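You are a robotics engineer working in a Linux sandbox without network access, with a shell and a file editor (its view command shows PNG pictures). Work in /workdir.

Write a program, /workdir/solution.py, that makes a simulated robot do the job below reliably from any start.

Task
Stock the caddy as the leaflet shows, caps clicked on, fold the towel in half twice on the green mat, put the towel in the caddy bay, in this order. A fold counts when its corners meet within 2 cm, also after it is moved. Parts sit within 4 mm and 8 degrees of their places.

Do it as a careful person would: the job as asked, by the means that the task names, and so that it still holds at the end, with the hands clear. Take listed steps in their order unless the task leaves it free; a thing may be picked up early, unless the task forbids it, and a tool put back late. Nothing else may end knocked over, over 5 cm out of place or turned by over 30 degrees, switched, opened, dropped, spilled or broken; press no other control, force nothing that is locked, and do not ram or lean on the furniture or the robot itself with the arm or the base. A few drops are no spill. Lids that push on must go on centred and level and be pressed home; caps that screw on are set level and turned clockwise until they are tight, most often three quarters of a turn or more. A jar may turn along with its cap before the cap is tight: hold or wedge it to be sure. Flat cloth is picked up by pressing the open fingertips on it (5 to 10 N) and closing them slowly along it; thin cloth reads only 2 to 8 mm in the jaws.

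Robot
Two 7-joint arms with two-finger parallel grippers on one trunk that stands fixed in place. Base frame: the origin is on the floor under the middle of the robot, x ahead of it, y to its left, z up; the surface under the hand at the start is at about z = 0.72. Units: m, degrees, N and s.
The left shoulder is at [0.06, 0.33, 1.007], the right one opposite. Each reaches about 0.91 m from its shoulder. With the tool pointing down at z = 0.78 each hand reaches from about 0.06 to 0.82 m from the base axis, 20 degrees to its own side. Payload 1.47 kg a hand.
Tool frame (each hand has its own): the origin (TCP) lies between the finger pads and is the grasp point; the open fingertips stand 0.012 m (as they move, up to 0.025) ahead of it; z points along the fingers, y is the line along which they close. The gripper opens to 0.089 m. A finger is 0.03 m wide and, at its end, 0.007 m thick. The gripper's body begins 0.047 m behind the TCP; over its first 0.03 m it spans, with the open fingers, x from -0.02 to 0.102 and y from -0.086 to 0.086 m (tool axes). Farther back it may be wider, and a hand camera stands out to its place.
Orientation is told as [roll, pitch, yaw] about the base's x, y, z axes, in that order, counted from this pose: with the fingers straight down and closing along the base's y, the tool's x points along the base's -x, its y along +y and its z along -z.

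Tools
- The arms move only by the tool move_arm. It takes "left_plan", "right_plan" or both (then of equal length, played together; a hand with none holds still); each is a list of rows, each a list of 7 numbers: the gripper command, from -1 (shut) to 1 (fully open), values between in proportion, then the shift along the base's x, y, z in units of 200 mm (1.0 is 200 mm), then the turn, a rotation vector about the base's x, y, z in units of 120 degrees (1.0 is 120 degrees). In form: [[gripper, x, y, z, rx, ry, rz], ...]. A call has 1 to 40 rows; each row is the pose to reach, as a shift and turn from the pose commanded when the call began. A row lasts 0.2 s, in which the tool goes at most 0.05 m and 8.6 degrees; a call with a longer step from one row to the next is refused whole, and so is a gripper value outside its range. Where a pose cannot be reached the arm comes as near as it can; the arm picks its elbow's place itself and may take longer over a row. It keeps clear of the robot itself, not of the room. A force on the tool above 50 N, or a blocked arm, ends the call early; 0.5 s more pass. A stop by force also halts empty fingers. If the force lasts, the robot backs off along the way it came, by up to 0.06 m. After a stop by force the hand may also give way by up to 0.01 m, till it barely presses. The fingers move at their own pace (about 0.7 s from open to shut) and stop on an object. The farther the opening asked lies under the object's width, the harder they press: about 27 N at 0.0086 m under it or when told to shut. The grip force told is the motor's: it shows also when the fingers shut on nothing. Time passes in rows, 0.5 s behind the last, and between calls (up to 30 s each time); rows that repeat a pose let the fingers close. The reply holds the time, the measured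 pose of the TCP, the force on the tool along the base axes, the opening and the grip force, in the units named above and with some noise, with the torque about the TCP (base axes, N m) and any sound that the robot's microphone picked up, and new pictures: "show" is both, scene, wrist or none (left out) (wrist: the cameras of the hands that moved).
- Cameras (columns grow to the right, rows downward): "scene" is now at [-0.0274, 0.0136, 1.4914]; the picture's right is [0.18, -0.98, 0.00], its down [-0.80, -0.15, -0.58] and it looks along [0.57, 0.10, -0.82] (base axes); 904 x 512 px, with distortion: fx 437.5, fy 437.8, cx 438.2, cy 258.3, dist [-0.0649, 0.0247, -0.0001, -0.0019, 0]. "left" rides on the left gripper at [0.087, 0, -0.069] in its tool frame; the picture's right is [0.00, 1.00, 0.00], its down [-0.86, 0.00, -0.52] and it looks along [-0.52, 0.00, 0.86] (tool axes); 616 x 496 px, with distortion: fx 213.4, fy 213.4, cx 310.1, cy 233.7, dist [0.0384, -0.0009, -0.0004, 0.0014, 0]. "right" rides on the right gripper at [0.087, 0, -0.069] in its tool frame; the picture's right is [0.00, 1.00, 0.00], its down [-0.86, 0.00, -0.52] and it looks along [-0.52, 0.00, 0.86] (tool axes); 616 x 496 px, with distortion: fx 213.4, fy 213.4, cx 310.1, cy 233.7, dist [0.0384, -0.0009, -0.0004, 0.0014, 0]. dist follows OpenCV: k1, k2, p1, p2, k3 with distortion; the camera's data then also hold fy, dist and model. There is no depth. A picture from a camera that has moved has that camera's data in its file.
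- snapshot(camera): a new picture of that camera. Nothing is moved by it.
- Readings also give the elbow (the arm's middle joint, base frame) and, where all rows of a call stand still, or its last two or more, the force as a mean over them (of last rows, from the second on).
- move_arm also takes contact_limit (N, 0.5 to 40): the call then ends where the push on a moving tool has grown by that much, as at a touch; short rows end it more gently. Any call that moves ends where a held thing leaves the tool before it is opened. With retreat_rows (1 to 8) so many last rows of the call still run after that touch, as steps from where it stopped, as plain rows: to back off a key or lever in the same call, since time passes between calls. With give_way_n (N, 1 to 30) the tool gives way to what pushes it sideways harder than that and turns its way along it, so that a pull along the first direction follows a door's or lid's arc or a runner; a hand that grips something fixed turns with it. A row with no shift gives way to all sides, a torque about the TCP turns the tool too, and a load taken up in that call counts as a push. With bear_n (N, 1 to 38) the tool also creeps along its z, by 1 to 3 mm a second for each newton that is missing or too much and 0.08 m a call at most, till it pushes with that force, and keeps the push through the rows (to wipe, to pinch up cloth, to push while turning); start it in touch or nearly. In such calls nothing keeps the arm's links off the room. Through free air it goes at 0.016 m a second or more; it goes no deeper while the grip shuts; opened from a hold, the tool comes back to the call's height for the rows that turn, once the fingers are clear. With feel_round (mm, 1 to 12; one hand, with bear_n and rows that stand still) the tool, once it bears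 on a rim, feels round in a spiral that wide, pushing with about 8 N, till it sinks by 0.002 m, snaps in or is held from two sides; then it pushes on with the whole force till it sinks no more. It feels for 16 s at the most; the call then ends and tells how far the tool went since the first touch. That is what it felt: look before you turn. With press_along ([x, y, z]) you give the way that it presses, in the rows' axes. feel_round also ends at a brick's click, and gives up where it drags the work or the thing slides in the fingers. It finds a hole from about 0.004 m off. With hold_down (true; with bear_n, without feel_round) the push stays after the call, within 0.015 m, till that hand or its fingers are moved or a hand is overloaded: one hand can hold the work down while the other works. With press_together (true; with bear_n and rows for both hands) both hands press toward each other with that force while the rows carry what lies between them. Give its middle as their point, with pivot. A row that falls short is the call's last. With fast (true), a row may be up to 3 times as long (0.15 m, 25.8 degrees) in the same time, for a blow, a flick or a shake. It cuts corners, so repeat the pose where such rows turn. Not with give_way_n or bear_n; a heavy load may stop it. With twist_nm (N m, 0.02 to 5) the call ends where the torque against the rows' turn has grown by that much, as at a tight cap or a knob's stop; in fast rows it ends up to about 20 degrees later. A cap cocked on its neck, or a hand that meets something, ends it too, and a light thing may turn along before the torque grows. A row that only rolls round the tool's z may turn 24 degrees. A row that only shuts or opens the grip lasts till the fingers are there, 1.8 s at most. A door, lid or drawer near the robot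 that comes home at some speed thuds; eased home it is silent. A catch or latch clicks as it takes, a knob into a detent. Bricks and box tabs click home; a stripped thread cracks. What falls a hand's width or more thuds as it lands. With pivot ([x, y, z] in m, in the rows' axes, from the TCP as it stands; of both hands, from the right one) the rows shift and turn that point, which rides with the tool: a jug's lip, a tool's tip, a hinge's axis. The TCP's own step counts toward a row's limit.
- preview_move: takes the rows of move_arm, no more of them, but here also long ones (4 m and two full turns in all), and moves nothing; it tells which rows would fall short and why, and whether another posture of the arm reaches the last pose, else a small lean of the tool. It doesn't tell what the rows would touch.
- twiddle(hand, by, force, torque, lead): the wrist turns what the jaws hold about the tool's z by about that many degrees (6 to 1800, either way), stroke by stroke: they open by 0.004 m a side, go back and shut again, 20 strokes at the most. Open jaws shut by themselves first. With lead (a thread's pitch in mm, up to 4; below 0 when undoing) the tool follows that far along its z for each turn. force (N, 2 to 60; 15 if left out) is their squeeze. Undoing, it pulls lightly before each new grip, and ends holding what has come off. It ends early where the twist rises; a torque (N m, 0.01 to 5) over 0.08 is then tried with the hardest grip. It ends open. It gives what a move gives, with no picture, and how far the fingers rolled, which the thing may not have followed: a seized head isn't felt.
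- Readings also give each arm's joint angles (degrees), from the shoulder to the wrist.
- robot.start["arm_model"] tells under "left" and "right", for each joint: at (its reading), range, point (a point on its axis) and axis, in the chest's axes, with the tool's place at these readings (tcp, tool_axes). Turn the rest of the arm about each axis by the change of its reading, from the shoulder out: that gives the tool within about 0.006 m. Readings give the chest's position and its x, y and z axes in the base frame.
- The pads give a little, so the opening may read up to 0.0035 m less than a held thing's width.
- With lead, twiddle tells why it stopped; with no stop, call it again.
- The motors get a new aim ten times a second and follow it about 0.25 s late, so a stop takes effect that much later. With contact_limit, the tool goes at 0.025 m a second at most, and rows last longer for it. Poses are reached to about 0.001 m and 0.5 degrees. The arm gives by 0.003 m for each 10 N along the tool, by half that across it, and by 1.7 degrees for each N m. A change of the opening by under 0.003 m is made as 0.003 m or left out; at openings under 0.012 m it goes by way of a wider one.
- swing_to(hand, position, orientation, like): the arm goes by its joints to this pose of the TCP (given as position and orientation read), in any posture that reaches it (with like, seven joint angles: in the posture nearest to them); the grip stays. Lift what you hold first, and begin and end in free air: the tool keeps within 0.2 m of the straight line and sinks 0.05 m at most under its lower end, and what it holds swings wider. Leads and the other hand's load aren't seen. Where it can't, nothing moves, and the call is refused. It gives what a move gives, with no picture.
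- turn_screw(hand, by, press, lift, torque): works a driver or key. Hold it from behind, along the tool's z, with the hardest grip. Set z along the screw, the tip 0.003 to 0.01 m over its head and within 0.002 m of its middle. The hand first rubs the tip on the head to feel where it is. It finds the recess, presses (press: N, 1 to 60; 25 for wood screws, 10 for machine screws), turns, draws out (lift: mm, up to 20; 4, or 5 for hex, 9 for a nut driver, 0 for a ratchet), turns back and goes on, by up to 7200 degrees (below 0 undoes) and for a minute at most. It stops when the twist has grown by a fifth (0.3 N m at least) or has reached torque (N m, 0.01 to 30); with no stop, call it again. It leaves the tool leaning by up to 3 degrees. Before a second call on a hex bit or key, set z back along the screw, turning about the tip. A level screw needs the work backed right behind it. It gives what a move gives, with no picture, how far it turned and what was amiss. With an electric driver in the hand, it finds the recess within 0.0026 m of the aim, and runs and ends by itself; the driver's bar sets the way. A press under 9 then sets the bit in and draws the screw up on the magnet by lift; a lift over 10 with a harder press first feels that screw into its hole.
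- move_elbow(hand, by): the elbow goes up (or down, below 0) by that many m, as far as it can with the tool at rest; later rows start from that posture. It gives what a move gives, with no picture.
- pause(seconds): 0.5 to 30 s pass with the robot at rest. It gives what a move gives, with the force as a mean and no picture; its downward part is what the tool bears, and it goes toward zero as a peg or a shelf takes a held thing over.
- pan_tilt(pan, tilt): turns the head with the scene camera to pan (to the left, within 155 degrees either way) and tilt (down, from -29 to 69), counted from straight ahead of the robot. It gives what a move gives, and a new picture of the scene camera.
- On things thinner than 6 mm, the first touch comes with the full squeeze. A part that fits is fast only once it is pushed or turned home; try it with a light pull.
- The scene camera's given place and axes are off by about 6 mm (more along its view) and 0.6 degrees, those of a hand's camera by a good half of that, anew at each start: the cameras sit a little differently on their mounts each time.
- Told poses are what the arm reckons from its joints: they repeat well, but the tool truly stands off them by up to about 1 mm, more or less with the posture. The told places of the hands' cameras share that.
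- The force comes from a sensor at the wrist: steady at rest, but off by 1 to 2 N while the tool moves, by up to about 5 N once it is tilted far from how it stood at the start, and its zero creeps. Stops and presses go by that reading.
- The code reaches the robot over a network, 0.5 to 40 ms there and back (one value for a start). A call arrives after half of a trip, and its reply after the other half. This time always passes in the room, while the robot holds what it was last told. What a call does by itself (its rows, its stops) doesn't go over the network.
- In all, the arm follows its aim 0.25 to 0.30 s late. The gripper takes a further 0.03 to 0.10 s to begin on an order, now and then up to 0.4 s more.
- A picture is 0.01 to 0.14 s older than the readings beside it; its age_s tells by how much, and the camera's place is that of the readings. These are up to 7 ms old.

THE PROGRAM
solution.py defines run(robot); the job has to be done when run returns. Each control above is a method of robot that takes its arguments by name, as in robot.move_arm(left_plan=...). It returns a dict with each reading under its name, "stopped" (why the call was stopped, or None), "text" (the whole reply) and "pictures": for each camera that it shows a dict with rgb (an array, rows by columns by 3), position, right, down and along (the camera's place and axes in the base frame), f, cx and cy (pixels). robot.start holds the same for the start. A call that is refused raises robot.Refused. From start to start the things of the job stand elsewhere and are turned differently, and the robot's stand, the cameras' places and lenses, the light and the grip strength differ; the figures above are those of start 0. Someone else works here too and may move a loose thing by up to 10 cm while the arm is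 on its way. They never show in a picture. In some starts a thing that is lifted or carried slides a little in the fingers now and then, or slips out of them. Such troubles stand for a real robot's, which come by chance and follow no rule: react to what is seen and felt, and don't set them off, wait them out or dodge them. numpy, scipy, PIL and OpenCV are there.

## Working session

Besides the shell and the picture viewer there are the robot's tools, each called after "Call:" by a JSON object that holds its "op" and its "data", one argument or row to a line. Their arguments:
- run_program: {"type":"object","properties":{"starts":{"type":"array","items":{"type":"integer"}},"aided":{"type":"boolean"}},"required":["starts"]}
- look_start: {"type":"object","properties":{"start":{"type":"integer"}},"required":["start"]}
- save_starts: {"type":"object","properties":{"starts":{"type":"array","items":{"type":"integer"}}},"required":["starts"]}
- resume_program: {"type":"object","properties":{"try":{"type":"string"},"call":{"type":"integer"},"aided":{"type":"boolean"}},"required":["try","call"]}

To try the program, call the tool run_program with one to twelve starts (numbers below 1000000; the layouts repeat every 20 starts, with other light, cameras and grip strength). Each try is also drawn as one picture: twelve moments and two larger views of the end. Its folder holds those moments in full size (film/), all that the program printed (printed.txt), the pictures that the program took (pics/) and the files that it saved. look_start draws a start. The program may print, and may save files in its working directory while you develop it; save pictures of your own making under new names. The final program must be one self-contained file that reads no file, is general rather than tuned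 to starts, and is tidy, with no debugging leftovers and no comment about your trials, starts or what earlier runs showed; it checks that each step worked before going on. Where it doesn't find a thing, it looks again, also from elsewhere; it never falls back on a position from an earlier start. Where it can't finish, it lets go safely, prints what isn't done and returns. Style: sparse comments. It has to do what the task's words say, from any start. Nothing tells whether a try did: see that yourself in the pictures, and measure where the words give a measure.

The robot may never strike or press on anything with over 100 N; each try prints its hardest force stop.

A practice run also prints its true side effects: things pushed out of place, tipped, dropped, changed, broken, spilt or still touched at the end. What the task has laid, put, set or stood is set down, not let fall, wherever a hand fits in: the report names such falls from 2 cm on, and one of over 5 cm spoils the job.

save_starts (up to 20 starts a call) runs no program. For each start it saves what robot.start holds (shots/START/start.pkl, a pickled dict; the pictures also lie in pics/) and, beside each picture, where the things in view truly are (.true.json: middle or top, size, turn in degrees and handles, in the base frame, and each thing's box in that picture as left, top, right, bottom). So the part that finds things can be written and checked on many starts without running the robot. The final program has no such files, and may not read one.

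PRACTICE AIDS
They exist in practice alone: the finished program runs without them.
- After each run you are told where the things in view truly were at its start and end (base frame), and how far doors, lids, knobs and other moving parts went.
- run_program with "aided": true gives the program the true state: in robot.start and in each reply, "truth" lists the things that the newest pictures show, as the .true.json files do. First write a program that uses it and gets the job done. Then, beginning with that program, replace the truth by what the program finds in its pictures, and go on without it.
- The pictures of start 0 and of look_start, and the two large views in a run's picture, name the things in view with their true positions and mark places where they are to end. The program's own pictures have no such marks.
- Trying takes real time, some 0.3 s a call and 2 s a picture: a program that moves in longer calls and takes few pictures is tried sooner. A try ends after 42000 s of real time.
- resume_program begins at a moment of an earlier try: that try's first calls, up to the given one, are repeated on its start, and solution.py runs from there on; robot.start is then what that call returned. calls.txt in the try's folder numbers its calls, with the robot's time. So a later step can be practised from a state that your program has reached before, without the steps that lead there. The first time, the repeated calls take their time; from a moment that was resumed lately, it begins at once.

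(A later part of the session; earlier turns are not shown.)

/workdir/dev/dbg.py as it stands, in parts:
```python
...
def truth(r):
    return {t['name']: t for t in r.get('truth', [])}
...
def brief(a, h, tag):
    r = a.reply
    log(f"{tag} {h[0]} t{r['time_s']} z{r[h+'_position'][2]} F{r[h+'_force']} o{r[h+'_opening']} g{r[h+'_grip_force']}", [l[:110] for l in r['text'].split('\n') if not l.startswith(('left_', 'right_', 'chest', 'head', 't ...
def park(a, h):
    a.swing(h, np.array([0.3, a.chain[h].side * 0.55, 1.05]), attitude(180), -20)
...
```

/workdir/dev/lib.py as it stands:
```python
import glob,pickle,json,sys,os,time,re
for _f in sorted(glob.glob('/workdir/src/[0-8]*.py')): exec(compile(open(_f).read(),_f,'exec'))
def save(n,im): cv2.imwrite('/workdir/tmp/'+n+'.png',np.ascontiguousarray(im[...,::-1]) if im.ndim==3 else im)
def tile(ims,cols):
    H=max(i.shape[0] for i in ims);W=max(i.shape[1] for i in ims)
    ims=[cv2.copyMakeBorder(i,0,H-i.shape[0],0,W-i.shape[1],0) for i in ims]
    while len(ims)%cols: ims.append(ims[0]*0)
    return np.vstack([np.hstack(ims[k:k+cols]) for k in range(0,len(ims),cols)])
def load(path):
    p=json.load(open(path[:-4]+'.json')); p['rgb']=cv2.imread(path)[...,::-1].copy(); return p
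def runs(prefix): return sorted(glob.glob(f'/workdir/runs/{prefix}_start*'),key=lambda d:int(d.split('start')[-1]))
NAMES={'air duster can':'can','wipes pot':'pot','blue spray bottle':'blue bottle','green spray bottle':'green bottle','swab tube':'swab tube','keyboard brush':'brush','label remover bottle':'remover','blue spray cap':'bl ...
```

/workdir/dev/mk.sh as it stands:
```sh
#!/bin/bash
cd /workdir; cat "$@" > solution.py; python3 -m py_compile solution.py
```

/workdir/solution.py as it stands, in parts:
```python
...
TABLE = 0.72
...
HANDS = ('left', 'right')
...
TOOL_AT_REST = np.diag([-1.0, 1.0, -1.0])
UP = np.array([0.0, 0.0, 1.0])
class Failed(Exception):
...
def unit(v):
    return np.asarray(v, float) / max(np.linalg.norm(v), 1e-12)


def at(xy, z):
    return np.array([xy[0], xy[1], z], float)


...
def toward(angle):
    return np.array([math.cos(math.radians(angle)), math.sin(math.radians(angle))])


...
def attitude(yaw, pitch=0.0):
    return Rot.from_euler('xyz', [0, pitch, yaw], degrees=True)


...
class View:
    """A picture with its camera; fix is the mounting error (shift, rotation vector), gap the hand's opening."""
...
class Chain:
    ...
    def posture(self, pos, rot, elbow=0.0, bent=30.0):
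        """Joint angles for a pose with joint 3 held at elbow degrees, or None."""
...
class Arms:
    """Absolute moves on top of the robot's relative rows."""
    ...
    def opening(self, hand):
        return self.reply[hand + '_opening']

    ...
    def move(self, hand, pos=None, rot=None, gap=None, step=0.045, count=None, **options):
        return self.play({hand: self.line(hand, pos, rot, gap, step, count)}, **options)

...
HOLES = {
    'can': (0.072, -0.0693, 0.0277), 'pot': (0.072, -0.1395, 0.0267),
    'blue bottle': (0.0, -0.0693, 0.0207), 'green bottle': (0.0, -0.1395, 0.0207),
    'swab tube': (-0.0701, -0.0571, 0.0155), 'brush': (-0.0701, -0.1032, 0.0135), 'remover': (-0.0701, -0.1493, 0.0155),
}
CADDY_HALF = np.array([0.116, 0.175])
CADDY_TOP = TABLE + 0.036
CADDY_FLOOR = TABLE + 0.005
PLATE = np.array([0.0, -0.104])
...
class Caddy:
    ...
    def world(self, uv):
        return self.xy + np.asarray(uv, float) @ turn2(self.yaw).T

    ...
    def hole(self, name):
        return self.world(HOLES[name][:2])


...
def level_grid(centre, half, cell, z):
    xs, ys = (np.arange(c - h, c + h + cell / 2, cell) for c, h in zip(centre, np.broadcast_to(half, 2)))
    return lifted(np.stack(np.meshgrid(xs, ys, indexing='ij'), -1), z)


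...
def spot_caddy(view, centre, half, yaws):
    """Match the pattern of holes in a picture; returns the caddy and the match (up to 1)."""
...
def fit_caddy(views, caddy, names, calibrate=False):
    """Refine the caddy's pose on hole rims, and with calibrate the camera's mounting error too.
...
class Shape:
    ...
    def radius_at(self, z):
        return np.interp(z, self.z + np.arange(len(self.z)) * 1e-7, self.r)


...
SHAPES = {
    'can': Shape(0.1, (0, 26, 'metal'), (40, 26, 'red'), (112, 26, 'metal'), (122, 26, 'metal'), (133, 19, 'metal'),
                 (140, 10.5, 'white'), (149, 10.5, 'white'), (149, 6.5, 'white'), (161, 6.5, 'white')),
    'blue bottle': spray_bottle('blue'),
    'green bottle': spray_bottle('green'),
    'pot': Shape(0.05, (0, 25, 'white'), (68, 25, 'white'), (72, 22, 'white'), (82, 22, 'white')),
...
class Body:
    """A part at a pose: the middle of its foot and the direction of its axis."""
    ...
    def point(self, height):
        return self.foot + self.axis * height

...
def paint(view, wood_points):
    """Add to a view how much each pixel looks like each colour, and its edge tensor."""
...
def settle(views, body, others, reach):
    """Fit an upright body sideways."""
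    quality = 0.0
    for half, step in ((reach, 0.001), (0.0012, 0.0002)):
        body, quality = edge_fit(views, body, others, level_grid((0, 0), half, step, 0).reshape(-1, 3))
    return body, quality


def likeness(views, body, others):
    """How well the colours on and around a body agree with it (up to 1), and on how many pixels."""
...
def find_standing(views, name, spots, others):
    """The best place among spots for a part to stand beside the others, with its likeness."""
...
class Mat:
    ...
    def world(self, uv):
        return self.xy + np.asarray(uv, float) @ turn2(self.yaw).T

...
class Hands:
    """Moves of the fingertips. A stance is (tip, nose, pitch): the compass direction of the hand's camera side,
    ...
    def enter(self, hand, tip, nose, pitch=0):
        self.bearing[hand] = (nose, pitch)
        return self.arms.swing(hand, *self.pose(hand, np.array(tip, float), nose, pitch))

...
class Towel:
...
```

View /workdir/start0/pics/000_scene.png

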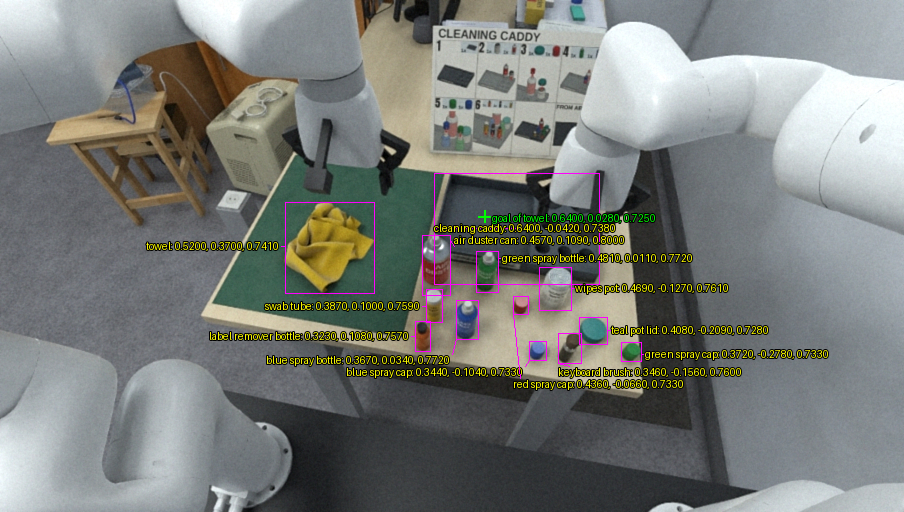

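```bash
cd /workdir; cat dev/t_caddy.py dev/t_parts.py; cd dev; time python3 t_caddy.py; head -c 1500 ../shots/0/pics/*scene*.true.json | tr -d ' \n'
```

```text
from lib import *
fixes={}; res={n:[] for n in HOLES}
for d in runs('007'):
    out,T=pickle.load(open(d+'/data.pkl','rb')); c=T['cleaning caddy']
    t=time.time(); c0,m0=spot_caddy(View(out[0][1]),(0.65,-0.15),(0.3,0.45),range(0,360,4)); t1=time.time()-t
    vs=[View(o[1],gap=o[4]) for o in out if o[0]=='caddy']
    extra=[View(o[1],gap=o[4]) for o in out[5:]]
    c1,m1=spot_caddy(vs[2],c0.world(PLATE),0.04,c0.yaw+np.arange(-4,5,1.0))
    vs+=[v for v in extra if len(hole_rims(v,c1,list(HOLES),0.008)[0])>60]
    t=time.time(); c2,fix,sh=fit_caddy(vs,c1,list(HOLES),True); print(len(vs),end=' ')
    print(d[-7:],c['centre'][:2],c['yaw']+90,'|',(c0.xy-c['centre'][:2]).round(3),c0.yaw,round(m0,2),round(t1,1),'|',round(m1,2),'|',((c2.xy-c['centre'][:2])*1000).round(1),round(wrap(c2.yaw),2),(fix[:3]*1000).round(1),np.degrees(fix[3:]).round(2),round(sh,2),round(time.time()-t,1))
    fixes[d]=(fix,c2.xy,c2.yaw)
    for n in HOLES:
        P=np.vstack([c2.local(v.with_fix(fix).on_level(hole_rims(v.with_fix(fix),c2,[n],0.002)[0],CADDY_TOP)[:,:2]) for v in vs if len(hole_rims(v.with_fix(fix),c2,[n],0.002)[0])])
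        r=optimize.least_squares(lambda x:np.linalg.norm(P-x[:2],axis=1)-x[2],HOLES[n],loss='cauchy',f_scale=0.0004).x; res[n].append(r)
for n in res: print(n,(np.mean(res[n],0)*1000).round(2),(np.std(res[n],0)*1000).round(2))
pickle.dump(fixes,open('/workdir/tmp/fixes.pkl','wb'))
from lib import *
fixes=pickle.load(open('/workdir/tmp/fixes.pkl','rb')); INV={v:k for k,v in NAMES.items()}
for d in runs('007'):
    out,T=pickle.load(open(d+'/data.pkl','rb')); fix,xy,yaw=fixes[d]; c=Caddy(*xy,yaw)
    grid=level_grid(((0.25+xy[0]+0.16)/2,xy[1]),((xy[0]+0.16-0.25)/2,0.35),0.005,TABLE)
    spots=grid.reshape(-1,3)[:,:2]; spots=spots[(np.abs(c.local(spots))>CADDY_HALF+0.008).any(1)]
    wood=level_grid(xy+[-0.05,0],(0.25,0.22),0.005,TABLE)
    t=time.time(); vs=[paint(View(o[1],fix,o[4]),wood) for o in out if o[0] in('caddy','parts')][3:]
    found={}; line=''
    for n in SHAPES:
        b,l=find_standing(vs,n,spots,list(found.values()))
        if b is None: line+=f' {n}:NONE'; continue
        found[n]=b; e=np.linalg.norm(b.foot[:2]-T[INV[n]]['centre'][:2])*1000
        line+=f' {n[:7]}:{e:.1f}/{l:.2f}'
    print(d[-7:],round(time.time()-t,1),line); line=''
    for o in out[8:]:
        n=NAMES[o[0]]; v=paint(View(o[1],fix,o[4]),wood); oth=[b for m,b in found.items() if m!=n]
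        b,q=settle([v],Body(n,at(T[o[0]]['centre'],TABLE)+[0.002,-0.003,0]),oth,0.007); l,px=likeness([v],b,oth)
        line+=f' {n[:7]}:{np.linalg.norm(b.foot[:2]-T[o[0]]["centre"][:2])*1000:.1f}/{q:.2f}/{l:.2f}'
    print('   close',line)
10 _start0 [0.64, -0.042] -1.0 | [-0.018  0.   ] 0.0 0.88 0.7 | 0.81 | [0.4 0.3] -0.54 [-2.6  0.5  3.2] [ 0.26  0.08 -0.08] 0.5 0.6
10 _start4 [0.712, -0.107] 0.0 | [-0.008  0.005] 0.0 0.9 0.8 | 0.85 | [ 0.9 -0.9] 0.02 [-1.8  4.5  0.9] [ 0.11  0.03 -0.  ] 0.6 0.6
11 _start6 [0.735, -0.253] 4.0 | [ 0.006 -0.007] 4.0 0.89 0.7 | 0.86 | [-0.8  1.1] 4.42 [ 0.9 -2.1 -0.6] [0.45 0.28 0.4 ] 0.37 0.7
9 _start9 [0.631, -0.169] 178.0 | [-0.004  0.011] 176.0 0.92 0.7 | 0.82 | [ 0.1 -0.1] 178.23 [ 0.4 -1.5  8.3] [ 0.31 -0.08 -0.02] 0.56 0.5
9 start10 [0.755, -0.104] 1.0 | [-0.016  0.01 ] 4.0 0.9 0.7 | 0.86 | [-0.6 -0.2] 1.5 [-0.8  1.8 -4.6] [0.01 0.11 0.14] 0.4 0.6
12 start13 [0.634, -0.146] -4.0 | [0.003 0.01 ] 356.0 0.91 0.7 | 0.87 | [-0.5  0.7] -4.29 [ 3.2 -3.5  3.2] [ 0.06 -0.26  0.41] 0.45 0.6
12 start17 [0.645, -0.307] 1.0 | [0.017 0.003] 0.0 0.9 0.7 | 0.84 | [ 0.4 -0.4] 1.24 [ 0.1  1.3 -4.1] [ 0.36  0.   -0.37] 0.52 0.7
6 start19 [0.647, -0.253] 1.0 | [0.011 0.005] 0.0 0.88 0.7 | 0.83 | [-0.1 -0.2] 0.87 [ 2.7 -5.3 -2.8] [-0.01 -0.16 -0.2 ] 0.66 0.3
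can [ 71.98 -69.3   27.62] [0.16 0.13 0.15]
pot [  71.84 -139.53   26.6 ] [0.2  0.11 0.15]
blue bottle [-3.000e-02 -6.926e+01  2.062e+01] [0.07 0.06 0.12]
green bottle [-4.0000e-02 -1.3941e+02  2.0650e+01] [0.06 0.09 0.12]
swab tube [-70.04 -57.18  15.48] [0.11 0.09 0.15]
brush [ -70.1  -103.23   13.45] [0.15 0.08 0.15]
remover [ -70.08 -149.31   15.53] [0.15 0.12 0.11]
{"time_s":0.0,"things":[{"name":"cleaningcaddy","centre":[0.64,-0.042,0.738],"size":[0.35,0.232,0.036],"yaw":-91.0,"tilt":0,"foot_top_z":[0.72,0.756],"box":[434,173,599,284]},{"name":"airdustercan","centre":[0.457,0.109,0.8],"size":[0.052,0.052,0.161],"yaw":-141.0,"tilt":0,"foot_top_z":[0.72,0.881],"box":[422,235,450,295]},{"name":"wipespot","centre":[0.469,-0.127,0.761],"size":[0.05,0.05,0.082],"yaw":5.0,"tilt":0,"foot_top_z":[0.72,0.802],"box":[539,267,571,310]},{"name":"bluespraybottle","centre":[0.367,0.034,0.772],"size":[0.038,0.038,0.104],"yaw":158.0,"tilt":0,"foot_top_z":[0.72,0.824],"box":[456,300,478,339]},{"name":"greenspraybottle","centre":[0.481,0.011,0.772],"size":[0.038,0.038,0.104],"yaw":-17.0,"tilt":0,"foot_top_z":[0.72,0.824],"box":[476,251,498,292]},{"name":"swabtube","centre":[0.387,0.1,0.759],"size":[0.029,0.029,0.078],"yaw":162.0,"tilt":0,"foot_top_z":[0.72,0.798],"box":[426,289,442,322]},{"name":"keyboardbrush","centre":[0.346,-0.156,0.76],"size":[0.026,0.026,0.08],"yaw":-71.0,"tilt":0,"foot_top_z":[0.72,0.8],"box":[558,333,581,363]},{"name":"labelremoverbottle","centre":[0.323,0.108,0.757],"size":[0.028,0.028,0.075],"yaw":-101.0,"tilt":0,"foot_top_z":[0.72,0.795],"box":[415,321,430,351]},{"name":"bluespraycap","centre":[0.344,-0.104,0.733],"size":[0.027,0.
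real	0m17.584s
user	0m21.663s
sys	0m0.332s
```

```bash
cd /workdir; cat > src/35_grips.py <<'EOF'


# ---------------------------------------------------------------- choosing grips

PAD = 0.012
# Heights over a part's foot at which the fingers may end, best first.
GRIPS = {'can': (0.09, 0.102), 'pot': (0.04, 0.052), 'blue bottle': (0.042, 0.056), 'green bottle': (0.042, 0.056),
         'remover': (0.037, 0.042), 'swab tube': (0.042, 0.058), 'brush': (0.038, 0.058), 'lid': (0.003,),
         'red cap': (0.005, 0.013), 'blue cap': (0.005, 0.013), 'green cap': (0.005, 0.013)}


def finger_reach(gap):
    return math.sqrt(0.05 ** 2 - ((gap - 0.02) / 2) ** 2) - 0.0245


def tool_axes(rot):
    return rot.as_matrix() @ TOOL_AT_REST


def hand_points(gap):
    """Points on the surface of a hand, in tool axes: (fingers, everything else)."""
    tip = finger_reach(gap)
    fingers = [(x, side * (gap / 2 + thick), tip - back) for side in (-1, 1) for x in np.linspace(-0.015, 0.015, 5)
               for back, thick in ((0, 0), (0, 0.007), (0.01, 0.013), (0.02, 0.013), (0.032, 0.013), (0.045, 0.013))]
    elbow = [np.interp(gap, (0, 0.026, 0.05, 0.066, 0.089), values) for values in
             ((0.052, 0.063, 0.074, 0.08, 0.088), (-0.04, -0.047, -0.053, -0.06, -0.071))]
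    link = [*np.linspace((gap / 2 + 0.013, tip - 0.03), elbow, 7), *np.linspace(elbow, (0.051, -0.1), 4)[1:]]
    rest = [(x, side * y, z) for y, z in link for side in (-1, 1) for x in (-0.007, 0.007)]
    rest += [(x, y, -0.047) for x in np.linspace(-0.022, 0.022, 5) for y in np.linspace(-0.051, 0.051, 9)]
    rest += [(side * np.interp(-z, (0.047, 0.11), (0.022, 0.036)), y, z) for side in (-1, 1)
             for y in np.linspace(-0.051, 0.051, 7) for z in np.arange(-0.062, -0.16, -0.015)]
    rest += [(*(0.045 * toward(a)), z) for a in range(0, 360, 30) for z in np.arange(-0.17, -0.27, -0.02)]
    rest += [(x, y, z) for x, z in ((0.05, -0.085), (0.065, -0.08), (0.078, -0.074), (0.09, -0.068), (0.1, -0.068),
                                    (0.111, -0.075), (0.111, -0.09), (0.1, -0.105)) for y in (-0.017, 0, 0.017)]
    return np.array(fingers), np.array(rest)


def body_distance(points, body):
    local = points - body.foot
    height = local @ body.axis
    out = np.sqrt(np.maximum((local ** 2).sum(-1) - height ** 2, 0))
    levels = np.unique(np.r_[body.shape.z, (body.shape.z[1:] + body.shape.z[:-1]) / 2])
    radii = body.shape.radius_at(levels - 1e-6)
    steps = [(z, r) for z, r in zip(levels, radii) if r > radii[levels > z].max(initial=0)]
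    return np.min([np.hypot(np.maximum(out - r, 0), np.maximum(np.maximum(height - z, -height), 0)) for z, r in steps], 0)


def room_for(points, bodies, caddy):
    """Least distance of each set of points from the bodies, the caddy and the leaflet that stands behind it."""
    beside = np.linalg.norm(np.maximum(np.abs(caddy.local(points[..., :2])) - CADDY_HALF, 0), axis=-1)
    room = np.hypot(beside, np.maximum(points[..., 2] - CADDY_TOP, 0) * 2)
    room = np.minimum(room, caddy.xy[0] + 0.2 - points[..., 0])
    room = np.minimum(room, (points[..., 2] - TABLE) * 5)
    middle = points.reshape(-1, 3).mean(0)
    for body in bodies:
        if np.linalg.norm(body.foot[:2] - middle[:2]) < 0.26:
            room = np.minimum(room, body_distance(points, body))
    return room.min(-1)


class Grip:
    """A part in the hand: its foot and axis in tool axes."""

    def __init__(self, name, foot, axis):
        self.name, self.foot, self.axis = name, np.array(foot, float), unit(axis)
        self.width = 2 * SHAPES[name].radius

    @classmethod
    def planned(cls, name, pitch, low):
        c, s = toward(pitch)
        axis = np.array([s, 0, -c])
        height = low + 0.015 * abs(s) + PAD * c
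        return cls(name, np.array([0, 0, finger_reach(2 * SHAPES[name].radius) - PAD]) - height * axis, axis)

    @classmethod
    def of(cls, body, pos, rot):
        return cls(body.name, (body.foot - pos) @ tool_axes(rot), body.axis @ tool_axes(rot))

    @property
    def pitch(self):
        return math.degrees(math.atan2(self.axis[0], -self.axis[2]))

    def body(self, pos, rot):
        return Body(self.name, pos + tool_axes(rot) @ self.foot, tool_axes(rot) @ self.axis)

    def pose(self, foot, yaw):
        """The hand's pose that has the part upright on this foot."""
        rot = attitude(yaw, self.pitch)
        return foot - tool_axes(rot) @ self.foot, rot

    def rooms(self, foot, yaws, play, bodies, caddy):
        """The hand's clearance at each yaw, with the fingers open by play a side."""
        fingers, rest = hand_points(self.width + 2 * play)
        if body_distance(rest, Body(self.name, self.foot, self.axis)).min() < 0.004:
            return np.zeros(len(yaws))
        points = np.vstack([fingers, rest]) - self.foot
        turned = np.array([points @ tool_axes(attitude(yaw, self.pitch)).T for yaw in yaws])
        return room_for(foot + turned, bodies, caddy)
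EOF
cat > src/70_stock.py <<'EOF'


# ---------------------------------------------------------------- stocking the caddy

ORDER = ('pot', 'can', 'lid', 'red cap', 'green bottle', 'blue bottle', 'green cap', 'blue cap', 'remover', 'brush', 'swab tube')
# Each cap with the part that it goes on, and the height of its rim on that part when home.
CAPS = {'lid': ('pot', 0.068), 'red cap': ('can', 0.138), 'green cap': ('green bottle', 0.081), 'blue cap': ('blue bottle', 0.081)}
YAWS = np.arange(-345, 15, 15)
PICK_PLAY, PLACE_PLAY = 0.005, 0.003
HAND = 'right'


class Stocker:
    def __init__(self, arms):
        self.arms, self.chain = arms, arms.chain[HAND]
        self.caddy, self.bodies, self.placed = None, {}, set()

    def others(self, name):
        return [body for other, body in self.bodies.items() if other != name]

    def look(self):
        return paint(self.arms.look(HAND), level_grid(self.caddy.xy - [0.05, 0], (0.25, 0.22), 0.005, TABLE))

    def within_reach(self, pos, rot):
        joints = self.chain.posture(pos, rot)
        return joints is not None and abs(joints[6]) < 150

    def visit(self, xy, z, nose, pitch=0):
        pos, rot = Hands(self.arms).pose(HAND, at(xy, z), nose, pitch)
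        self.arms.move(HAND, pos, rot)
        return self.look()

    def survey(self):
        """Find the caddy and the parts, and learn from the holes how the hand's camera is mounted."""
        arms = self.arms
        self.caddy, match = spot_caddy(arms.look('scene'), (0.65, -0.15), (0.3, 0.45), range(0, 360, 4))
        plate = self.caddy.world(PLATE)
        Hands(arms).enter(HAND, at(plate - [0.1, 0], 0.98), -90)
        views = [self.visit(plate + shift, z, nose) for shift, z, nose in (
            ((-0.03, 0), 0.91, -90), ((-0.03, 0), 0.84, -90), ((-0.07, 0), 0.91, -45), ((-0.07, 0.0), 0.91, 20),
            ((-0.03, 0), 0.91, 90), ((-0.03, -0.02), 0.84, 90), ((-0.03, 0), 0.91, 90))]
        self.caddy, match = spot_caddy(views[0], plate, 0.04, self.caddy.yaw + np.arange(-4, 5))
        self.caddy, arms.fix[HAND], share = fit_caddy(views, self.caddy, list(HOLES), True)
        log('caddy', self.caddy.xy.round(4), round(self.caddy.yaw, 2), match, share, arms.fix[HAND].round(4).tolist(), arms.reply['time_s'])
        self.find_parts(ORDER)

    def find_parts(self, names):
        centre = self.caddy.xy
        views = [self.visit(centre + shift, 0.93, nose) for shift, nose in (
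            ((-0.22, -0.17), 45), ((-0.27, -0.02), 0), ((-0.22, 0.13), -45))]
        spots = level_grid((centre[0] - 0.15, centre[1]), (0.3, 0.35), 0.005, TABLE).reshape(-1, 3)[:, :2]
        spots = spots[(np.abs(self.caddy.local(spots)) > CADDY_HALF + 0.008).any(1)]
        for name in SHAPES:
            if name in names:
                body, like = find_standing(views, name, spots, self.others(name))
                if body is None:
                    raise Failed(f'the {name} was not found')
                self.bodies[name] = body
                log(' found', name, off(body), round(like, 2))

    def seat(self, name):
        if name in CAPS:
            return self.bodies[CAPS[name][0]].point(CAPS[name][1])
        return at(self.caddy.hole(name), CADDY_FLOOR)

    def ceiling(self, name, start, end):
        """The height at which the hand clears what stands about its way."""
        run = end[:2] - start[:2]
        tops = [CADDY_TOP]
        for body in self.others(name):
            share = np.clip((body.foot[:2] - start[:2]) @ run / max(run @ run, 1e-9), 0, 1)
            if np.linalg.norm(start[:2] + share * run - body.foot[:2]) < 0.14:
                tops.append(body.point(body.shape.height)[2])
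        return max(tops) + 0.02

    def plan(self, name):
        """The grip and the two yaws that leave the hand most room at the part and at its seat."""
        foot, seat, others = self.bodies[name].foot, self.seat(name), self.others(name)
        high = self.ceiling(name, foot, seat)
        options = []
        for pitch in (0, 15, 30, 45, 55, -15, -30):
            for rank, low in enumerate(GRIPS[name]):
                grip = Grip.planned(name, pitch, low)
                pick, place = (np.minimum(grip.rooms(spot, YAWS, play, others, self.caddy), 0.011)
                               for spot, play in ((foot, PICK_PLAY), (seat, PLACE_PLAY)))
                merit = (np.minimum.outer(pick, place) + 0.2 * np.add.outer(pick, place) - 5e-5 * abs(pitch) - 0.0015 * rank
                         - 8e-6 * (np.abs(np.subtract.outer(YAWS, YAWS)) + np.abs(YAWS + 170)))
                options += [(merit[i, j], grip, YAWS[i], YAWS[j], pick[i], place[j]) for i in np.flatnonzero(pick > 0.001)
                            for j in np.flatnonzero(place > 0.001)]
        known = {}

        def feasible(grip, spot, yaw):
            key = (grip, *spot, yaw)
            if key not in known:
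                known[key] = all(self.within_reach(*grip.pose(p, yaw)) for p in (at(spot, high), spot))
            return known[key]

        for merit, grip, yaw, last, *room in sorted(options, key=lambda option: -option[0]):
            if feasible(grip, seat, last) and feasible(grip, foot, yaw):
                way = self.arms.line(HAND, *grip.pose(at(seat, high), last), start=(*grip.pose(at(foot, high), yaw), 0))
                if all(self.within_reach(*row[:2]) for row in way[2::3]):
                    log('plan', name, 'pitch', round(grip.pitch), 'foot', grip.foot.round(3), yaw, last, np.round(room, 4), 'high', round(high, 3))
                    return grip, yaw, last
        raise Failed(f'no grip for the {name} has room')

    def travel(self, name, pos, rot, gap=None, below=0.03, **options):
        """Go over everything to a pose; below is how far the hand or its load reaches under the TCP."""
        arms = self.arms
        start = arms.aim[HAND][0]
        high = self.ceiling(name, start, pos) + below
        way = arms.line(HAND, at(start, max(high, start[2])))
        way += arms.line(HAND, at(pos, max(high, pos[2])), rot, gap, start=way[-1])
        way += arms.line(HAND, pos, start=way[-1])
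        return arms.play({HAND: way}, **options)

    def pick(self, name, grip, yaw):
        arms = self.arms
        body = self.bodies[name]
        rise = body.shape.height - GRIPS[name][0] + 0.02
        self.travel(None, *grip.pose(body.foot + rise * UP, yaw), grip.width + 2 * PICK_PLAY)
        view = self.look()
        body, quality = settle([view], body, self.others(name), 0.007)
        log('  hover', off(body), round(quality, 2), np.round(likeness([view], body, self.others(name)), 2), arms.reply['time_s'])
        pos, rot = grip.pose(body.foot, yaw)
        arms.play({HAND: arms.line(HAND, pos + rise * UP) + arms.line(HAND, pos, step=0.02, start=(pos + rise * UP, rot, arms.gap[HAND]))})
        view = self.look()
        body, quality = settle([view], body, self.others(name), 0.003)
        log('  down', off(body), round(quality, 2), np.round(likeness([view], body, self.others(name)), 2), arms.force(HAND))
        arms.move(HAND, gap=grip.width - 0.009)
        brief(arms, HAND, '  shut')

    def place(self, name, grip, yaw):
        arms = self.arms
        seat = self.seat(name)
        mouth = CADDY_TOP if name not in CAPS else self.bodies[CAPS[name][0]].point(SHAPES[CAPS[name][0]].height)[2]
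        pos, rot = grip.pose(at(seat, mouth + 0.025), yaw)
        self.travel(name, pos, rot, below=pos[2] - mouth - 0.025)
        brief(arms, HAND, '  over')
        view = self.look()
        held = grip.body(*arms.pose(HAND))
        log('  held', off(held), 'seat', seat.round(4))
        arms.move(HAND, *grip.pose(at(seat, mouth + 0.004), yaw))
        arms.move(HAND, *grip.pose(seat - 0.004 * UP, yaw), step=0.004, contact_limit=4)
        brief(arms, HAND, '  touch')
        log('   foot over seat', (grip.body(*arms.pose(HAND)).foot - seat).round(4))
        if name in CAPS:
            for force in (15, 30):
                arms.play({HAND: [(*arms.aim[HAND], arms.gap[HAND])] * 5}, bear_n=force, press_along=[0, 0, -1])
                brief(arms, HAND, '  press')
                log('   foot over seat', (grip.body(*arms.pose(HAND)).foot - seat).round(4))
        arms.move(HAND, gap=grip.width + 2 * PLACE_PLAY)
        arms.move(HAND, arms.aim[HAND][0] + (SHAPES[name].height - GRIPS[name][0] + 0.02) * UP, step=0.02)
        self.bodies[name] = Body(name, seat)
        view = self.look()
        body, quality = settle([view], self.bodies[name], self.others(name), 0.004)
        log('  placed', off(self.bodies[name]), 'seen', off(body), round(quality, 2), np.round(likeness([view], body, self.others(name)), 2), arms.reply['time_s'])
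        self.placed.add(name)

    def stock(self):
        self.survey()
        for name in ORDER:
            grip, yaw, last = self.plan(name)
            self.pick(name, grip, yaw)
            self.place(name, grip, last)
EOF
cat >> dev/dbg.py <<'EOF'

NAMES={'air duster can':'can','wipes pot':'pot','blue spray bottle':'blue bottle','green spray bottle':'green bottle','swab tube':'swab tube','keyboard brush':'brush','label remover bottle':'remover','blue spray cap':'blue cap','green spray cap':'green cap','red spray cap':'red cap','teal pot lid':'lid'}
TRUE = {}
SHOTS = []
def _look(self, camera):
    r = self.robot.snapshot(camera=camera)
    for n, t in truth(r).items(): TRUE[NAMES.get(n, n)] = dict(t, t=r['time_s'])
    TRUE['now'] = r['time_s']
    p = r['pictures'][camera]
    SHOTS.append(dict(camera=camera, t=r['time_s'], fix=self.fix[camera].copy(), truth=truth(r), gap=self.opening(camera) if camera in HANDS else None,
                      pose={h: (self.pose(h)[0], self.pose(h)[1].as_matrix()) for h in HANDS}))
    pickle.dump(SHOTS, open('shots.pkl', 'wb'))
    return View(p, self.fix[camera], self.opening(camera) if camera in HANDS else None)
Arms.look = _look
def off(body):
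    t = TRUE.get(body.name)
    if not t: return 'no truth'
    e = (body.point(body.shape.height / 2) - t['centre']) * 1000
    return f"[{e[0]:.1f} {e[1]:.1f} {e[2]:.1f} tilt {t['tilt']}{'' if t['t'] == TRUE['now'] else ' OLD'}]"
EOF
cat > dev/mks.sh <<'EOF'
#!/bin/bash
# experiment with all sources: mks.sh dev/eN.py
cd /workdir; dev/mk.sh src/[0-8]*.py dev/dbg.py "$@"; python3 -m pyflakes solution.py 2>/dev/null | head; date
EOF
chmod +x dev/mks.sh
cat > dev/e10.py <<'EOF'

def run(robot):
    a = Arms(robot); t = Towel(a)
    for h in HANDS: t.park(h)
    try:
        Stocker(a).stock()
    except Failed as e:
        print('FAILED', e)
    t.park('right'); a.look('scene')
EOF
cat > dev/t_plan.py <<'EOF'
from lib import *
def log(*a): print(*a)
class R: pass
for k in range(int(sys.argv[1]),int(sys.argv[2])):
    r=R(); r.start=pickle.load(open(f'/workdir/shots/{k}/start.pkl','rb'))
    T={}
    for f in glob.glob(f'/workdir/shots/{k}/pics/*.true.json'): T.update({t['name']:t for t in json.load(open(f))['things']})
    a=Arms(r); s=Stocker(a); c=T['cleaning caddy']; s.caddy=Caddy(*c['centre'][:2],c['yaw']+90)
    s.bodies={NAMES[n]:Body(NAMES[n],at(t['centre'],TABLE)) for n,t in T.items() if n in NAMES}
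    line=f'{k}: '; t0=time.time()
    def log(*a):
        global line
        line+=f"{a[1][:7]} {a[3]}/{a[8][0]*1000:.0f},{a[8][1]*1000:.0f} | "
    for n in ORDER:
        if n in s.bodies:
            try: s.plan(n)
            except Failed as e: line+=f'**{n}** '
        s.bodies[n]=Body(n,s.seat(n))
    print(line,round(time.time()-t0))
EOF
cd dev; (python3 t_plan.py 0 10 > ../tmp/p1.txt 2>&1 & python3 t_plan.py 10 20 > ../tmp/p2.txt 2>&1; wait); cat ../tmp/p1.txt ../tmp/p2.txt
```

```text
Traceback (most recent call last):
  File "/workdir/dev/t_plan.py", line 16, in <module>
    try: s.plan(n)
         ~~~~~~^^^
  File "/workdir/src/70_stock.py", line 102, in plan
    log('plan', name, 'pitch', round(grip.pitch), 'foot', grip.foot.round(3), yaw, last, np.round(room, 4), 'high', round(high, 3))
    ^^^
NameError: name 'log' is not defined. Did you mean: 'low'?
Traceback (most recent call last):
  File "/workdir/dev/t_plan.py", line 16, in <module>
    try: s.plan(n)
         ~~~~~~^^^
  File "/workdir/src/70_stock.py", line 102, in plan
    log('plan', name, 'pitch', round(grip.pitch), 'foot', grip.foot.round(3), yaw, last, np.round(room, 4), 'high', round(high, 3))
    ^^^
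NameError: name 'log' is not defined. Did you mean: 'low'?
```

```bash
cd /workdir/dev; sed -i 's/^    for n in ORDER:/    import lib; lib.log=log\n    for n in ORDER:/' t_plan.py; (python3 t_plan.py 0 10 > ../tmp/p1.txt 2>&1 & python3 t_plan.py 10 20 > ../tmp/p2.txt 2>&1; wait); cat ../tmp/p1.txt ../tmp/p2.txt | sed 's/ bo / /g;s/ b / /g;s/ cap/C/g;s/green/g/g;s/blue/b/g;s/remover/rem/g'
```

```text
0: pot 0/11,11 | can 0/11,11 | lid 15/11,6 | redC 0/11,6 | g 0/11,11 | b 0/11,11 | g c 0/11,6 | b ca -15/11,8 | rem 0/11,11 | brush 0/11,11 | swab tu 0/11,11 |  1
1: pot 0/11,11 | can 30/11,11 | lid 15/11,6 | redC 15/11,8 | g 0/11,11 | b 0/11,11 | g c 15/11,8 | b ca 0/11,6 | rem 0/11,11 | brush 0/11,11 | swab tu 0/11,11 |  1
2: pot 0/11,11 | can 0/11,11 | lid 15/11,6 | redC 15/11,8 | g 0/11,11 | b 0/11,11 | g c -15/11,8 | b ca 0/11,6 | rem 0/11,11 | brush 0/11,10 | swab tu 0/11,11 |  1
3: pot 0/11,11 | can 0/11,11 | lid 15/11,6 | redC 0/11,6 | g 0/11,11 | b 15/11,11 | g c 0/11,6 | b ca 0/11,6 | rem 0/11,11 | brush 0/11,11 | swab tu 0/11,11 |  1
4: pot 15/11,11 | can 30/11,11 | lid 15/11,6 | redC 15/11,8 | g 0/11,11 | b 0/11,11 | g c 0/11,6 | b ca 0/11,6 | rem 0/11,11 | brush 0/11,11 | swab tu 0/11,11 |  1
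5: pot 15/11,11 | can 30/11,11 | lid 15/11,6 | redC 15/11,8 | g 0/11,11 | b 0/11,11 | g c 0/11,6 | b ca 0/11,6 | rem 0/11,11 | brush 0/11,11 | swab tu 0/11,11 |  1
6: pot 15/11,11 | can 30/11,11 | lid 30/11,6 | redC 15/11,8 | g 15/11,11 | b 0/11,11 | g c 0/11,6 | b ca 0/11,6 | rem 0/11,11 | brush 0/11,10 | swab tu 15/11,11 |  1
7: pot 0/11,11 | can 30/11,11 | lid 15/11,6 | redC 15/11,8 | g 0/11,11 | b 15/11,11 | g c 0/11,6 | b ca 15/11,8 | rem 0/11,11 | brush 0/11,11 | swab tu 0/11,11 |  1
8: pot 0/11,11 | can 0/11,11 | lid 15/11,6 | redC 0/11,6 | g 0/11,11 | b 0/11,11 | g c -15/11,8 | b ca 0/11,6 | rem 0/11,11 | brush 0/11,10 | swab tu 0/11,11 |  1
9: pot 0/11,11 | can 0/11,11 | lid -15/11,6 | redC 0/11,6 | g 0/11,11 | b 0/11,11 | g c 0/11,6 | b ca 15/11,8 | rem 15/11,11 | brush 15/11,11 | swab tu 0/11,11 |  2
10: pot 15/11,11 | can 30/11,11 | lid 30/11,6 | redC 30/11,8 | g 15/11,11 | b 15/11,11 | g c 15/11,8 | b ca 15/11,8 | rem 0/11,11 | brush 0/11,11 | swab tu 0/11,11 |  2
11: pot 0/11,11 | can 0/11,11 | lid 15/11,6 | redC 15/11,8 | g 0/11,11 | b 0/11,11 | g c 0/11,6 | b ca 0/11,6 | rem 0/11,11 | brush 0/11,11 | swab tu 0/11,11 |  1
12: pot 0/11,11 | can 30/11,11 | lid 15/11,6 | redC 0/11,6 | g 0/11,11 | b 0/11,11 | g c 0/11,6 | b ca -15/11,8 | rem 0/11,11 | brush 0/11,10 | swab tu 15/11,11 |  1
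13: pot 0/11,11 | can 0/11,11 | lid 15/11,6 | redC 0/11,6 | g 0/11,11 | b 0/11,11 | g c 0/11,6 | b ca 0/11,6 | rem 0/11,11 | brush 0/11,11 | swab tu 0/11,11 |  1
14: pot 15/11,11 | can 30/11,11 | lid 15/11,6 | redC 15/11,8 | g 0/11,11 | b 15/11,11 | g c 0/11,6 | b ca 0/11,6 | rem 0/11,11 | brush 0/11,10 | swab tu 15/11,11 |  1
15: pot 0/11,11 | can 0/11,11 | lid 15/11,6 | redC 0/11,6 | g 0/11,11 | b 0/11,11 | g c 0/11,6 | b ca 15/11,8 | rem 0/11,11 | brush 0/11,11 | swab tu 0/11,11 |  1
16: pot 0/11,11 | can 0/11,11 | lid 15/11,6 | redC 0/11,6 | g 0/11,11 | b 0/11,11 | g c 0/11,6 | b ca 0/11,6 | rem 0/11,11 | brush 0/11,11 | swab tu 0/11,11 |  1
17: pot 0/11,11 | can 0/11,11 | lid 15/11,6 | redC 0/11,6 | g 0/11,11 | b 15/11,11 | g c 0/11,6 | b ca 0/11,6 | rem 0/11,11 | brush 0/11,11 | swab tu 0/11,11 |  1
18: pot 0/11,11 | can 0/11,11 | lid 15/11,6 | redC 15/11,8 | g 0/11,11 | b 0/11,11 | g c 0/11,6 | b ca 0/11,6 | rem 0/11,11 | brush 0/11,11 | swab tu 0/11,11 |  1
19: pot 0/11,11 | can 0/11,11 | lid 15/11,6 | redC 0/11,6 | g 0/11,11 | b 0/11,11 | g c 0/11,6 | b ca 0/11,6 | rem 0/11,11 | brush 0/11,11 | swab tu 0/11,11 |  1
```

```bash
cd /workdir; dev/mks.sh dev/e10.py
```

```text
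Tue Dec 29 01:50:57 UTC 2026
```

Call:
{"op": "run_program", "data": {
  "starts": [0,6,9,10],
  "aided": true
}}

```text
start 0: the program crashed; ended at 6 s after 3 calls; force stops 0; side effects: none; picture: runs/014_start0/film.png
truly, at the start (base frame, m): cleaning caddy middle [0.64, -0.042, 0.738], turned -91.0 degrees; air duster can middle [0.457, 0.109, 0.8], turned -141.0 degrees; wipes pot middle [0.469, -0.127, 0.761], turned 5.0 degrees; blue spray bottle middle [0.367, 0.034, 0.772], turned 158.0 degrees; green spray bottle middle [0.481, 0.011, 0.772], turned -17.0 degrees; swab tube middle [0.387, 0.1, 0.759], turned 162.0 degrees; keyboard brush middle [0.346, -0.156, 0.76], turned -71.0 degrees; label remover bottle middle [0.323, 0.108, 0.757], turned -101.0 degrees; blue spray cap middle [0.344, -0.104, 0.733], turned 50.0 degrees; green spray cap middle [0.372, -0.278, 0.733], turned -128.0 degrees; red spray cap middle [0.436, -0.066, 0.733], turned -24.0 degrees; teal pot lid middle [0.408, -0.209, 0.728], turned 98.0 degrees; towel middle [0.52, 0.37, 0.741], its own corners [[0.562, 0.407, 0.723], [0.575, 0.302, 0.741], [0.547, 0.266, 0.723], [0.405, 0.326, 0.723]], 25% lying open; green mat top [0.56, 0.35, 0.722], turned -90.0 degrees; caddy bay top [0.64, 0.028, 0.725], turned -91.0 degrees
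truly, at the end (base frame, m): cleaning caddy middle [0.64, -0.042, 0.738], turned -91.0 degrees; air duster can middle [0.457, 0.109, 0.8], turned -141.0 degrees; wipes pot middle [0.469, -0.127, 0.761], turned 5.0 degrees; blue spray bottle middle [0.367, 0.034, 0.772], turned 158.0 degrees; green spray bottle middle [0.481, 0.011, 0.772], turned -17.0 degrees; swab tube middle [0.387, 0.1, 0.759], turned 162.0 degrees; keyboard brush middle [0.346, -0.156, 0.76], turned -71.0 degrees; label remover bottle middle [0.323, 0.108, 0.757], turned -101.0 degrees; blue spray cap middle [0.344, -0.104, 0.733], turned 50.0 degrees; green spray cap middle [0.372, -0.278, 0.733], turned -128.0 degrees; red spray cap middle [0.436, -0.066, 0.733], turned -24.0 degrees; teal pot lid middle [0.408, -0.209, 0.728], turned 98.0 degrees; towel middle [0.52, 0.37, 0.741], its own corners [[0.562, 0.407, 0.723], [0.575, 0.302, 0.741], [0.547, 0.266, 0.723], [0.405, 0.326, 0.723]], 25% lying open; green mat top [0.56, 0.35, 0.722], turned -90.0 degrees; caddy bay top [0.64, 0.028, 0.725], turned -91.0 degrees
Traceback (most recent call last):
  File "solution.py", line 1283, in run
    Stocker(a).stock()
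    ~~~~~~~~~~~~~~~~^^
  File "solution.py", line 1203, in stock
    self.survey()
    ~~~~~~~~~~~^^
  File "solution.py", line 1079, in survey
    self.caddy, match = spot_caddy(arms.look('scene'), (0.65, -0.15), (0.3, 0.45), range(0, 360, 4))
                                   ~~~~~~~~~^^^^^^^^^
  File "solution.py", line 1265, in _look
    for n, t in truth(r).items(): TRUE[NAMES.get(n, n)] = dict(t, t=r['time_s'])
                                                                    ~^^^^^^^^^^
KeyError: 'time_s'

start 6: the program crashed; ended at 6 s after 3 calls; force stops 0; side effects: none; picture: runs/014_start6/film.png
truly, at the start (base frame, m): cleaning caddy middle [0.735, -0.253, 0.738], turned -86.0 degrees; air duster can middle [0.465, -0.091, 0.8], turned 73.0 degrees; wipes pot middle [0.559, -0.374, 0.761], turned -7.0 degrees; blue spray bottle middle [0.554, -0.262, 0.772], turned -156.0 degrees; green spray bottle middle [0.55, -0.121, 0.772], turned -168.0 degrees; swab tube middle [0.481, -0.355, 0.759], turned -14.0 degrees; keyboard brush middle [0.423, -0.186, 0.76], turned -38.0 degrees; label remover bottle middle [0.487, -0.176, 0.757], turned -178.0 degrees; blue spray cap middle [0.555, -0.185, 0.733], turned 131.0 degrees; green spray cap middle [0.489, -0.267, 0.733], turned -48.0 degrees; red spray cap middle [0.446, -0.414, 0.733], turned -52.0 degrees; teal pot lid middle [0.557, -0.458, 0.728], turned -10.0 degrees; towel middle [0.63, 0.098, 0.74], its own corners [[0.65, 0.141, 0.723], [0.716, 0.068, 0.752], [0.704, 0.002, 0.723], [0.507, 0.107, 0.723]], 29% lying open; green mat top [0.66, 0.15, 0.722], turned -90.0 degrees; caddy bay top [0.729, -0.184, 0.725], turned -86.0 degrees
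truly, at the end (base frame, m): cleaning caddy middle [0.735, -0.253, 0.738], turned -86.0 degrees; air duster can middle [0.465, -0.091, 0.8], turned 73.0 degrees; wipes pot middle [0.559, -0.374, 0.761], turned -7.0 degrees; blue spray bottle middle [0.554, -0.262, 0.772], turned -156.0 degrees; green spray bottle middle [0.55, -0.121, 0.772], turned -168.0 degrees; swab tube middle [0.481, -0.355, 0.759], turned -14.0 degrees; keyboard brush middle [0.423, -0.186, 0.76], turned -38.0 degrees; label remover bottle middle [0.487, -0.176, 0.757], turned -178.0 degrees; blue spray cap middle [0.555, -0.185, 0.733], turned 131.0 degrees; green spray cap middle [0.489, -0.267, 0.733], turned -48.0 degrees; red spray cap middle [0.446, -0.414, 0.733], turned -52.0 degrees; teal pot lid middle [0.557, -0.458, 0.728], turned -10.0 degrees; towel middle [0.63, 0.098, 0.74], its own corners [[0.65, 0.141, 0.723], [0.716, 0.068, 0.752], [0.704, 0.002, 0.723], [0.507, 0.107, 0.723]], 29% lying open; green mat top [0.66, 0.15, 0.722], turned -90.0 degrees; caddy bay top [0.729, -0.184, 0.725], turned -86.0 degrees
Traceback (most recent call last):
  File "solution.py", line 1283, in run
    Stocker(a).stock()
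    ~~~~~~~~~~~~~~~~^^
  File "solution.py", line 1203, in stock
    self.survey()
    ~~~~~~~~~~~^^
  File "solution.py", line 1079, in survey
    self.caddy, match = spot_caddy(arms.look('scene'), (0.65, -0.15), (0.3, 0.45), range(0, 360, 4))
                                   ~~~~~~~~~^^^^^^^^^
  File "solution.py", line 1265, in _look
    for n, t in truth(r).items(): TRUE[NAMES.get(n, n)] = dict(t, t=r['time_s'])
                                                                    ~^^^^^^^^^^
KeyError: 'time_s'

start 9: the program crashed; ended at 6 s after 3 calls; force stops 0; side effects: none; picture: runs/014_start9/film.png
truly, at the start (base frame, m): cleaning caddy middle [0.631, -0.169, 0.738], turned 88.0 degrees; air duster can middle [0.461, 0.017, 0.8], turned -13.0 degrees; wipes pot middle [0.429, -0.263, 0.761], turned 1.0 degrees; blue spray bottle middle [0.391, -0.149, 0.772], turned -78.0 degrees; green spray bottle middle [0.466, -0.053, 0.772], turned -83.0 degrees; swab tube middle [0.394, -0.005, 0.759], turned -16.0 degrees; keyboard brush middle [0.354, -0.305, 0.76], turned -98.0 degrees; label remover bottle middle [0.354, -0.091, 0.757], turned -143.0 degrees; blue spray cap middle [0.481, -0.135, 0.733], turned 1.0 degrees; green spray cap middle [0.336, -0.21, 0.733], turned 55.0 degrees; red spray cap middle [0.321, -0.372, 0.733], turned -138.0 degrees; teal pot lid middle [0.445, -0.343, 0.728], turned -147.0 degrees; towel middle [0.544, 0.229, 0.745], its own corners [[0.581, 0.255, 0.723], [0.578, 0.144, 0.744], [0.582, 0.116, 0.725], [0.492, 0.307, 0.79]], 21% lying open; caddy bay top [0.629, -0.239, 0.725], turned 88.0 degrees
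truly, at the end (base frame, m): cleaning caddy middle [0.631, -0.169, 0.738], turned 88.0 degrees; air duster can middle [0.461, 0.017, 0.8], turned -13.0 degrees; wipes pot middle [0.429, -0.263, 0.761], turned 1.0 degrees; blue spray bottle middle [0.391, -0.149, 0.772], turned -78.0 degrees; green spray bottle middle [0.466, -0.053, 0.772], turned -83.0 degrees; swab tube middle [0.394, -0.005, 0.759], turned -16.0 degrees; keyboard brush middle [0.354, -0.305, 0.76], turned -98.0 degrees; label remover bottle middle [0.354, -0.091, 0.757], turned -143.0 degrees; blue spray cap middle [0.481, -0.135, 0.733], turned 1.0 degrees; green spray cap middle [0.336, -0.21, 0.733], turned 55.0 degrees; red spray cap middle [0.321, -0.372, 0.733], turned -138.0 degrees; teal pot lid middle [0.445, -0.343, 0.728], turned -147.0 degrees; towel middle [0.544, 0.229, 0.745], its own corners [[0.581, 0.255, 0.723], [0.578, 0.144, 0.744], [0.582, 0.116, 0.725], [0.492, 0.307, 0.79]], 21% lying open; caddy bay top [0.629, -0.239, 0.725], turned 88.0 degrees
Traceback (most recent call last):
  File "solution.py", line 1283, in run
    Stocker(a).stock()
    ~~~~~~~~~~~~~~~~^^
  File "solution.py", line 1203, in stock
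    self.survey()
    ~~~~~~~~~~~^^
  File "solution.py", line 1079, in survey
    self.caddy, match = spot_caddy(arms.look('scene'), (0.65, -0.15), (0.3, 0.45), range(0, 360, 4))
                                   ~~~~~~~~~^^^^^^^^^
  File "solution.py", line 1265, in _look
    for n, t in truth(r).items(): TRUE[NAMES.get(n, n)] = dict(t, t=r['time_s'])
                                                                    ~^^^^^^^^^^
KeyError: 'time_s'

start 10: the program crashed; ended at 6 s after 3 calls; force stops 0; side effects: none; picture: runs/014_start10/film.png
truly, at the start (base frame, m): cleaning caddy middle [0.755, -0.104, 0.738], turned -89.0 degrees; air duster can middle [0.54, 0.046, 0.8], turned -5.0 degrees; wipes pot middle [0.565, -0.176, 0.761], turned -11.0 degrees; blue spray bottle middle [0.568, -0.1, 0.772], turned -2.0 degrees; green spray bottle middle [0.56, -0.028, 0.772], turned -45.0 degrees; swab tube middle [0.438, -0.042, 0.759], turned 131.0 degrees; keyboard brush middle [0.481, -0.299, 0.76], turned 176.0 degrees; label remover bottle middle [0.469, 0.014, 0.757], turned 67.0 degrees; blue spray cap middle [0.5, -0.192, 0.733], turned 155.0 degrees; green spray cap middle [0.486, -0.122, 0.733], turned -139.0 degrees; red spray cap middle [0.43, -0.222, 0.733], turned -71.0 degrees; teal pot lid middle [0.544, -0.27, 0.728], turned -122.0 degrees; towel middle [0.651, 0.348, 0.741], its own corners [[0.686, 0.389, 0.723], [0.717, 0.287, 0.736], [0.708, 0.254, 0.723], [0.525, 0.357, 0.723]], 28% lying open; green mat top [0.66, 0.3, 0.722], turned -90.0 degrees; caddy bay top [0.753, -0.034, 0.725], turned -89.0 degrees
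truly, at the end (base frame, m): cleaning caddy middle [0.755, -0.104, 0.738], turned -89.0 degrees; air duster can middle [0.54, 0.046, 0.8], turned -5.0 degrees; wipes pot middle [0.565, -0.176, 0.761], turned -11.0 degrees; blue spray bottle middle [0.568, -0.1, 0.772], turned -2.0 degrees; green spray bottle middle [0.56, -0.028, 0.772], turned -45.0 degrees; swab tube middle [0.438, -0.042, 0.759], turned 131.0 degrees; keyboard brush middle [0.481, -0.299, 0.76], turned 176.0 degrees; label remover bottle middle [0.469, 0.014, 0.757], turned 67.0 degrees; blue spray cap middle [0.5, -0.192, 0.733], turned 155.0 degrees; green spray cap middle [0.486, -0.122, 0.733], turned -139.0 degrees; red spray cap middle [0.43, -0.222, 0.733], turned -71.0 degrees; teal pot lid middle [0.544, -0.27, 0.728], turned -122.0 degrees; towel middle [0.651, 0.348, 0.741], its own corners [[0.686, 0.389, 0.723], [0.717, 0.287, 0.736], [0.708, 0.254, 0.723], [0.525, 0.357, 0.723]], 28% lying open; green mat top [0.66, 0.3, 0.722], turned -90.0 degrees; caddy bay top [0.753, -0.034, 0.725], turned -89.0 degrees
Traceback (most recent call last):
  File "solution.py", line 1283, in run
    Stocker(a).stock()
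    ~~~~~~~~~~~~~~~~^^
  File "solution.py", line 1203, in stock
    self.survey()
    ~~~~~~~~~~~^^
  File "solution.py", line 1079, in survey
    self.caddy, match = spot_caddy(arms.look('scene'), (0.65, -0.15), (0.3, 0.45), range(0, 360, 4))
                                   ~~~~~~~~~^^^^^^^^^
  File "solution.py", line 1265, in _look
    for n, t in truth(r).items(): TRUE[NAMES.get(n, n)] = dict(t, t=r['time_s'])
                                                                    ~^^^^^^^^^^
KeyError: 'time_s'
```

```bash
cd /workdir; sed -i "s/^    r = self.robot.snapshot(camera=camera)$/    r = dict(self.robot.snapshot(camera=camera), time_s=self.reply.get('time_s', 0))/" dev/dbg.py; dev/mks.sh dev/e10.py
```

```text
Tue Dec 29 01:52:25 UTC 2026
```

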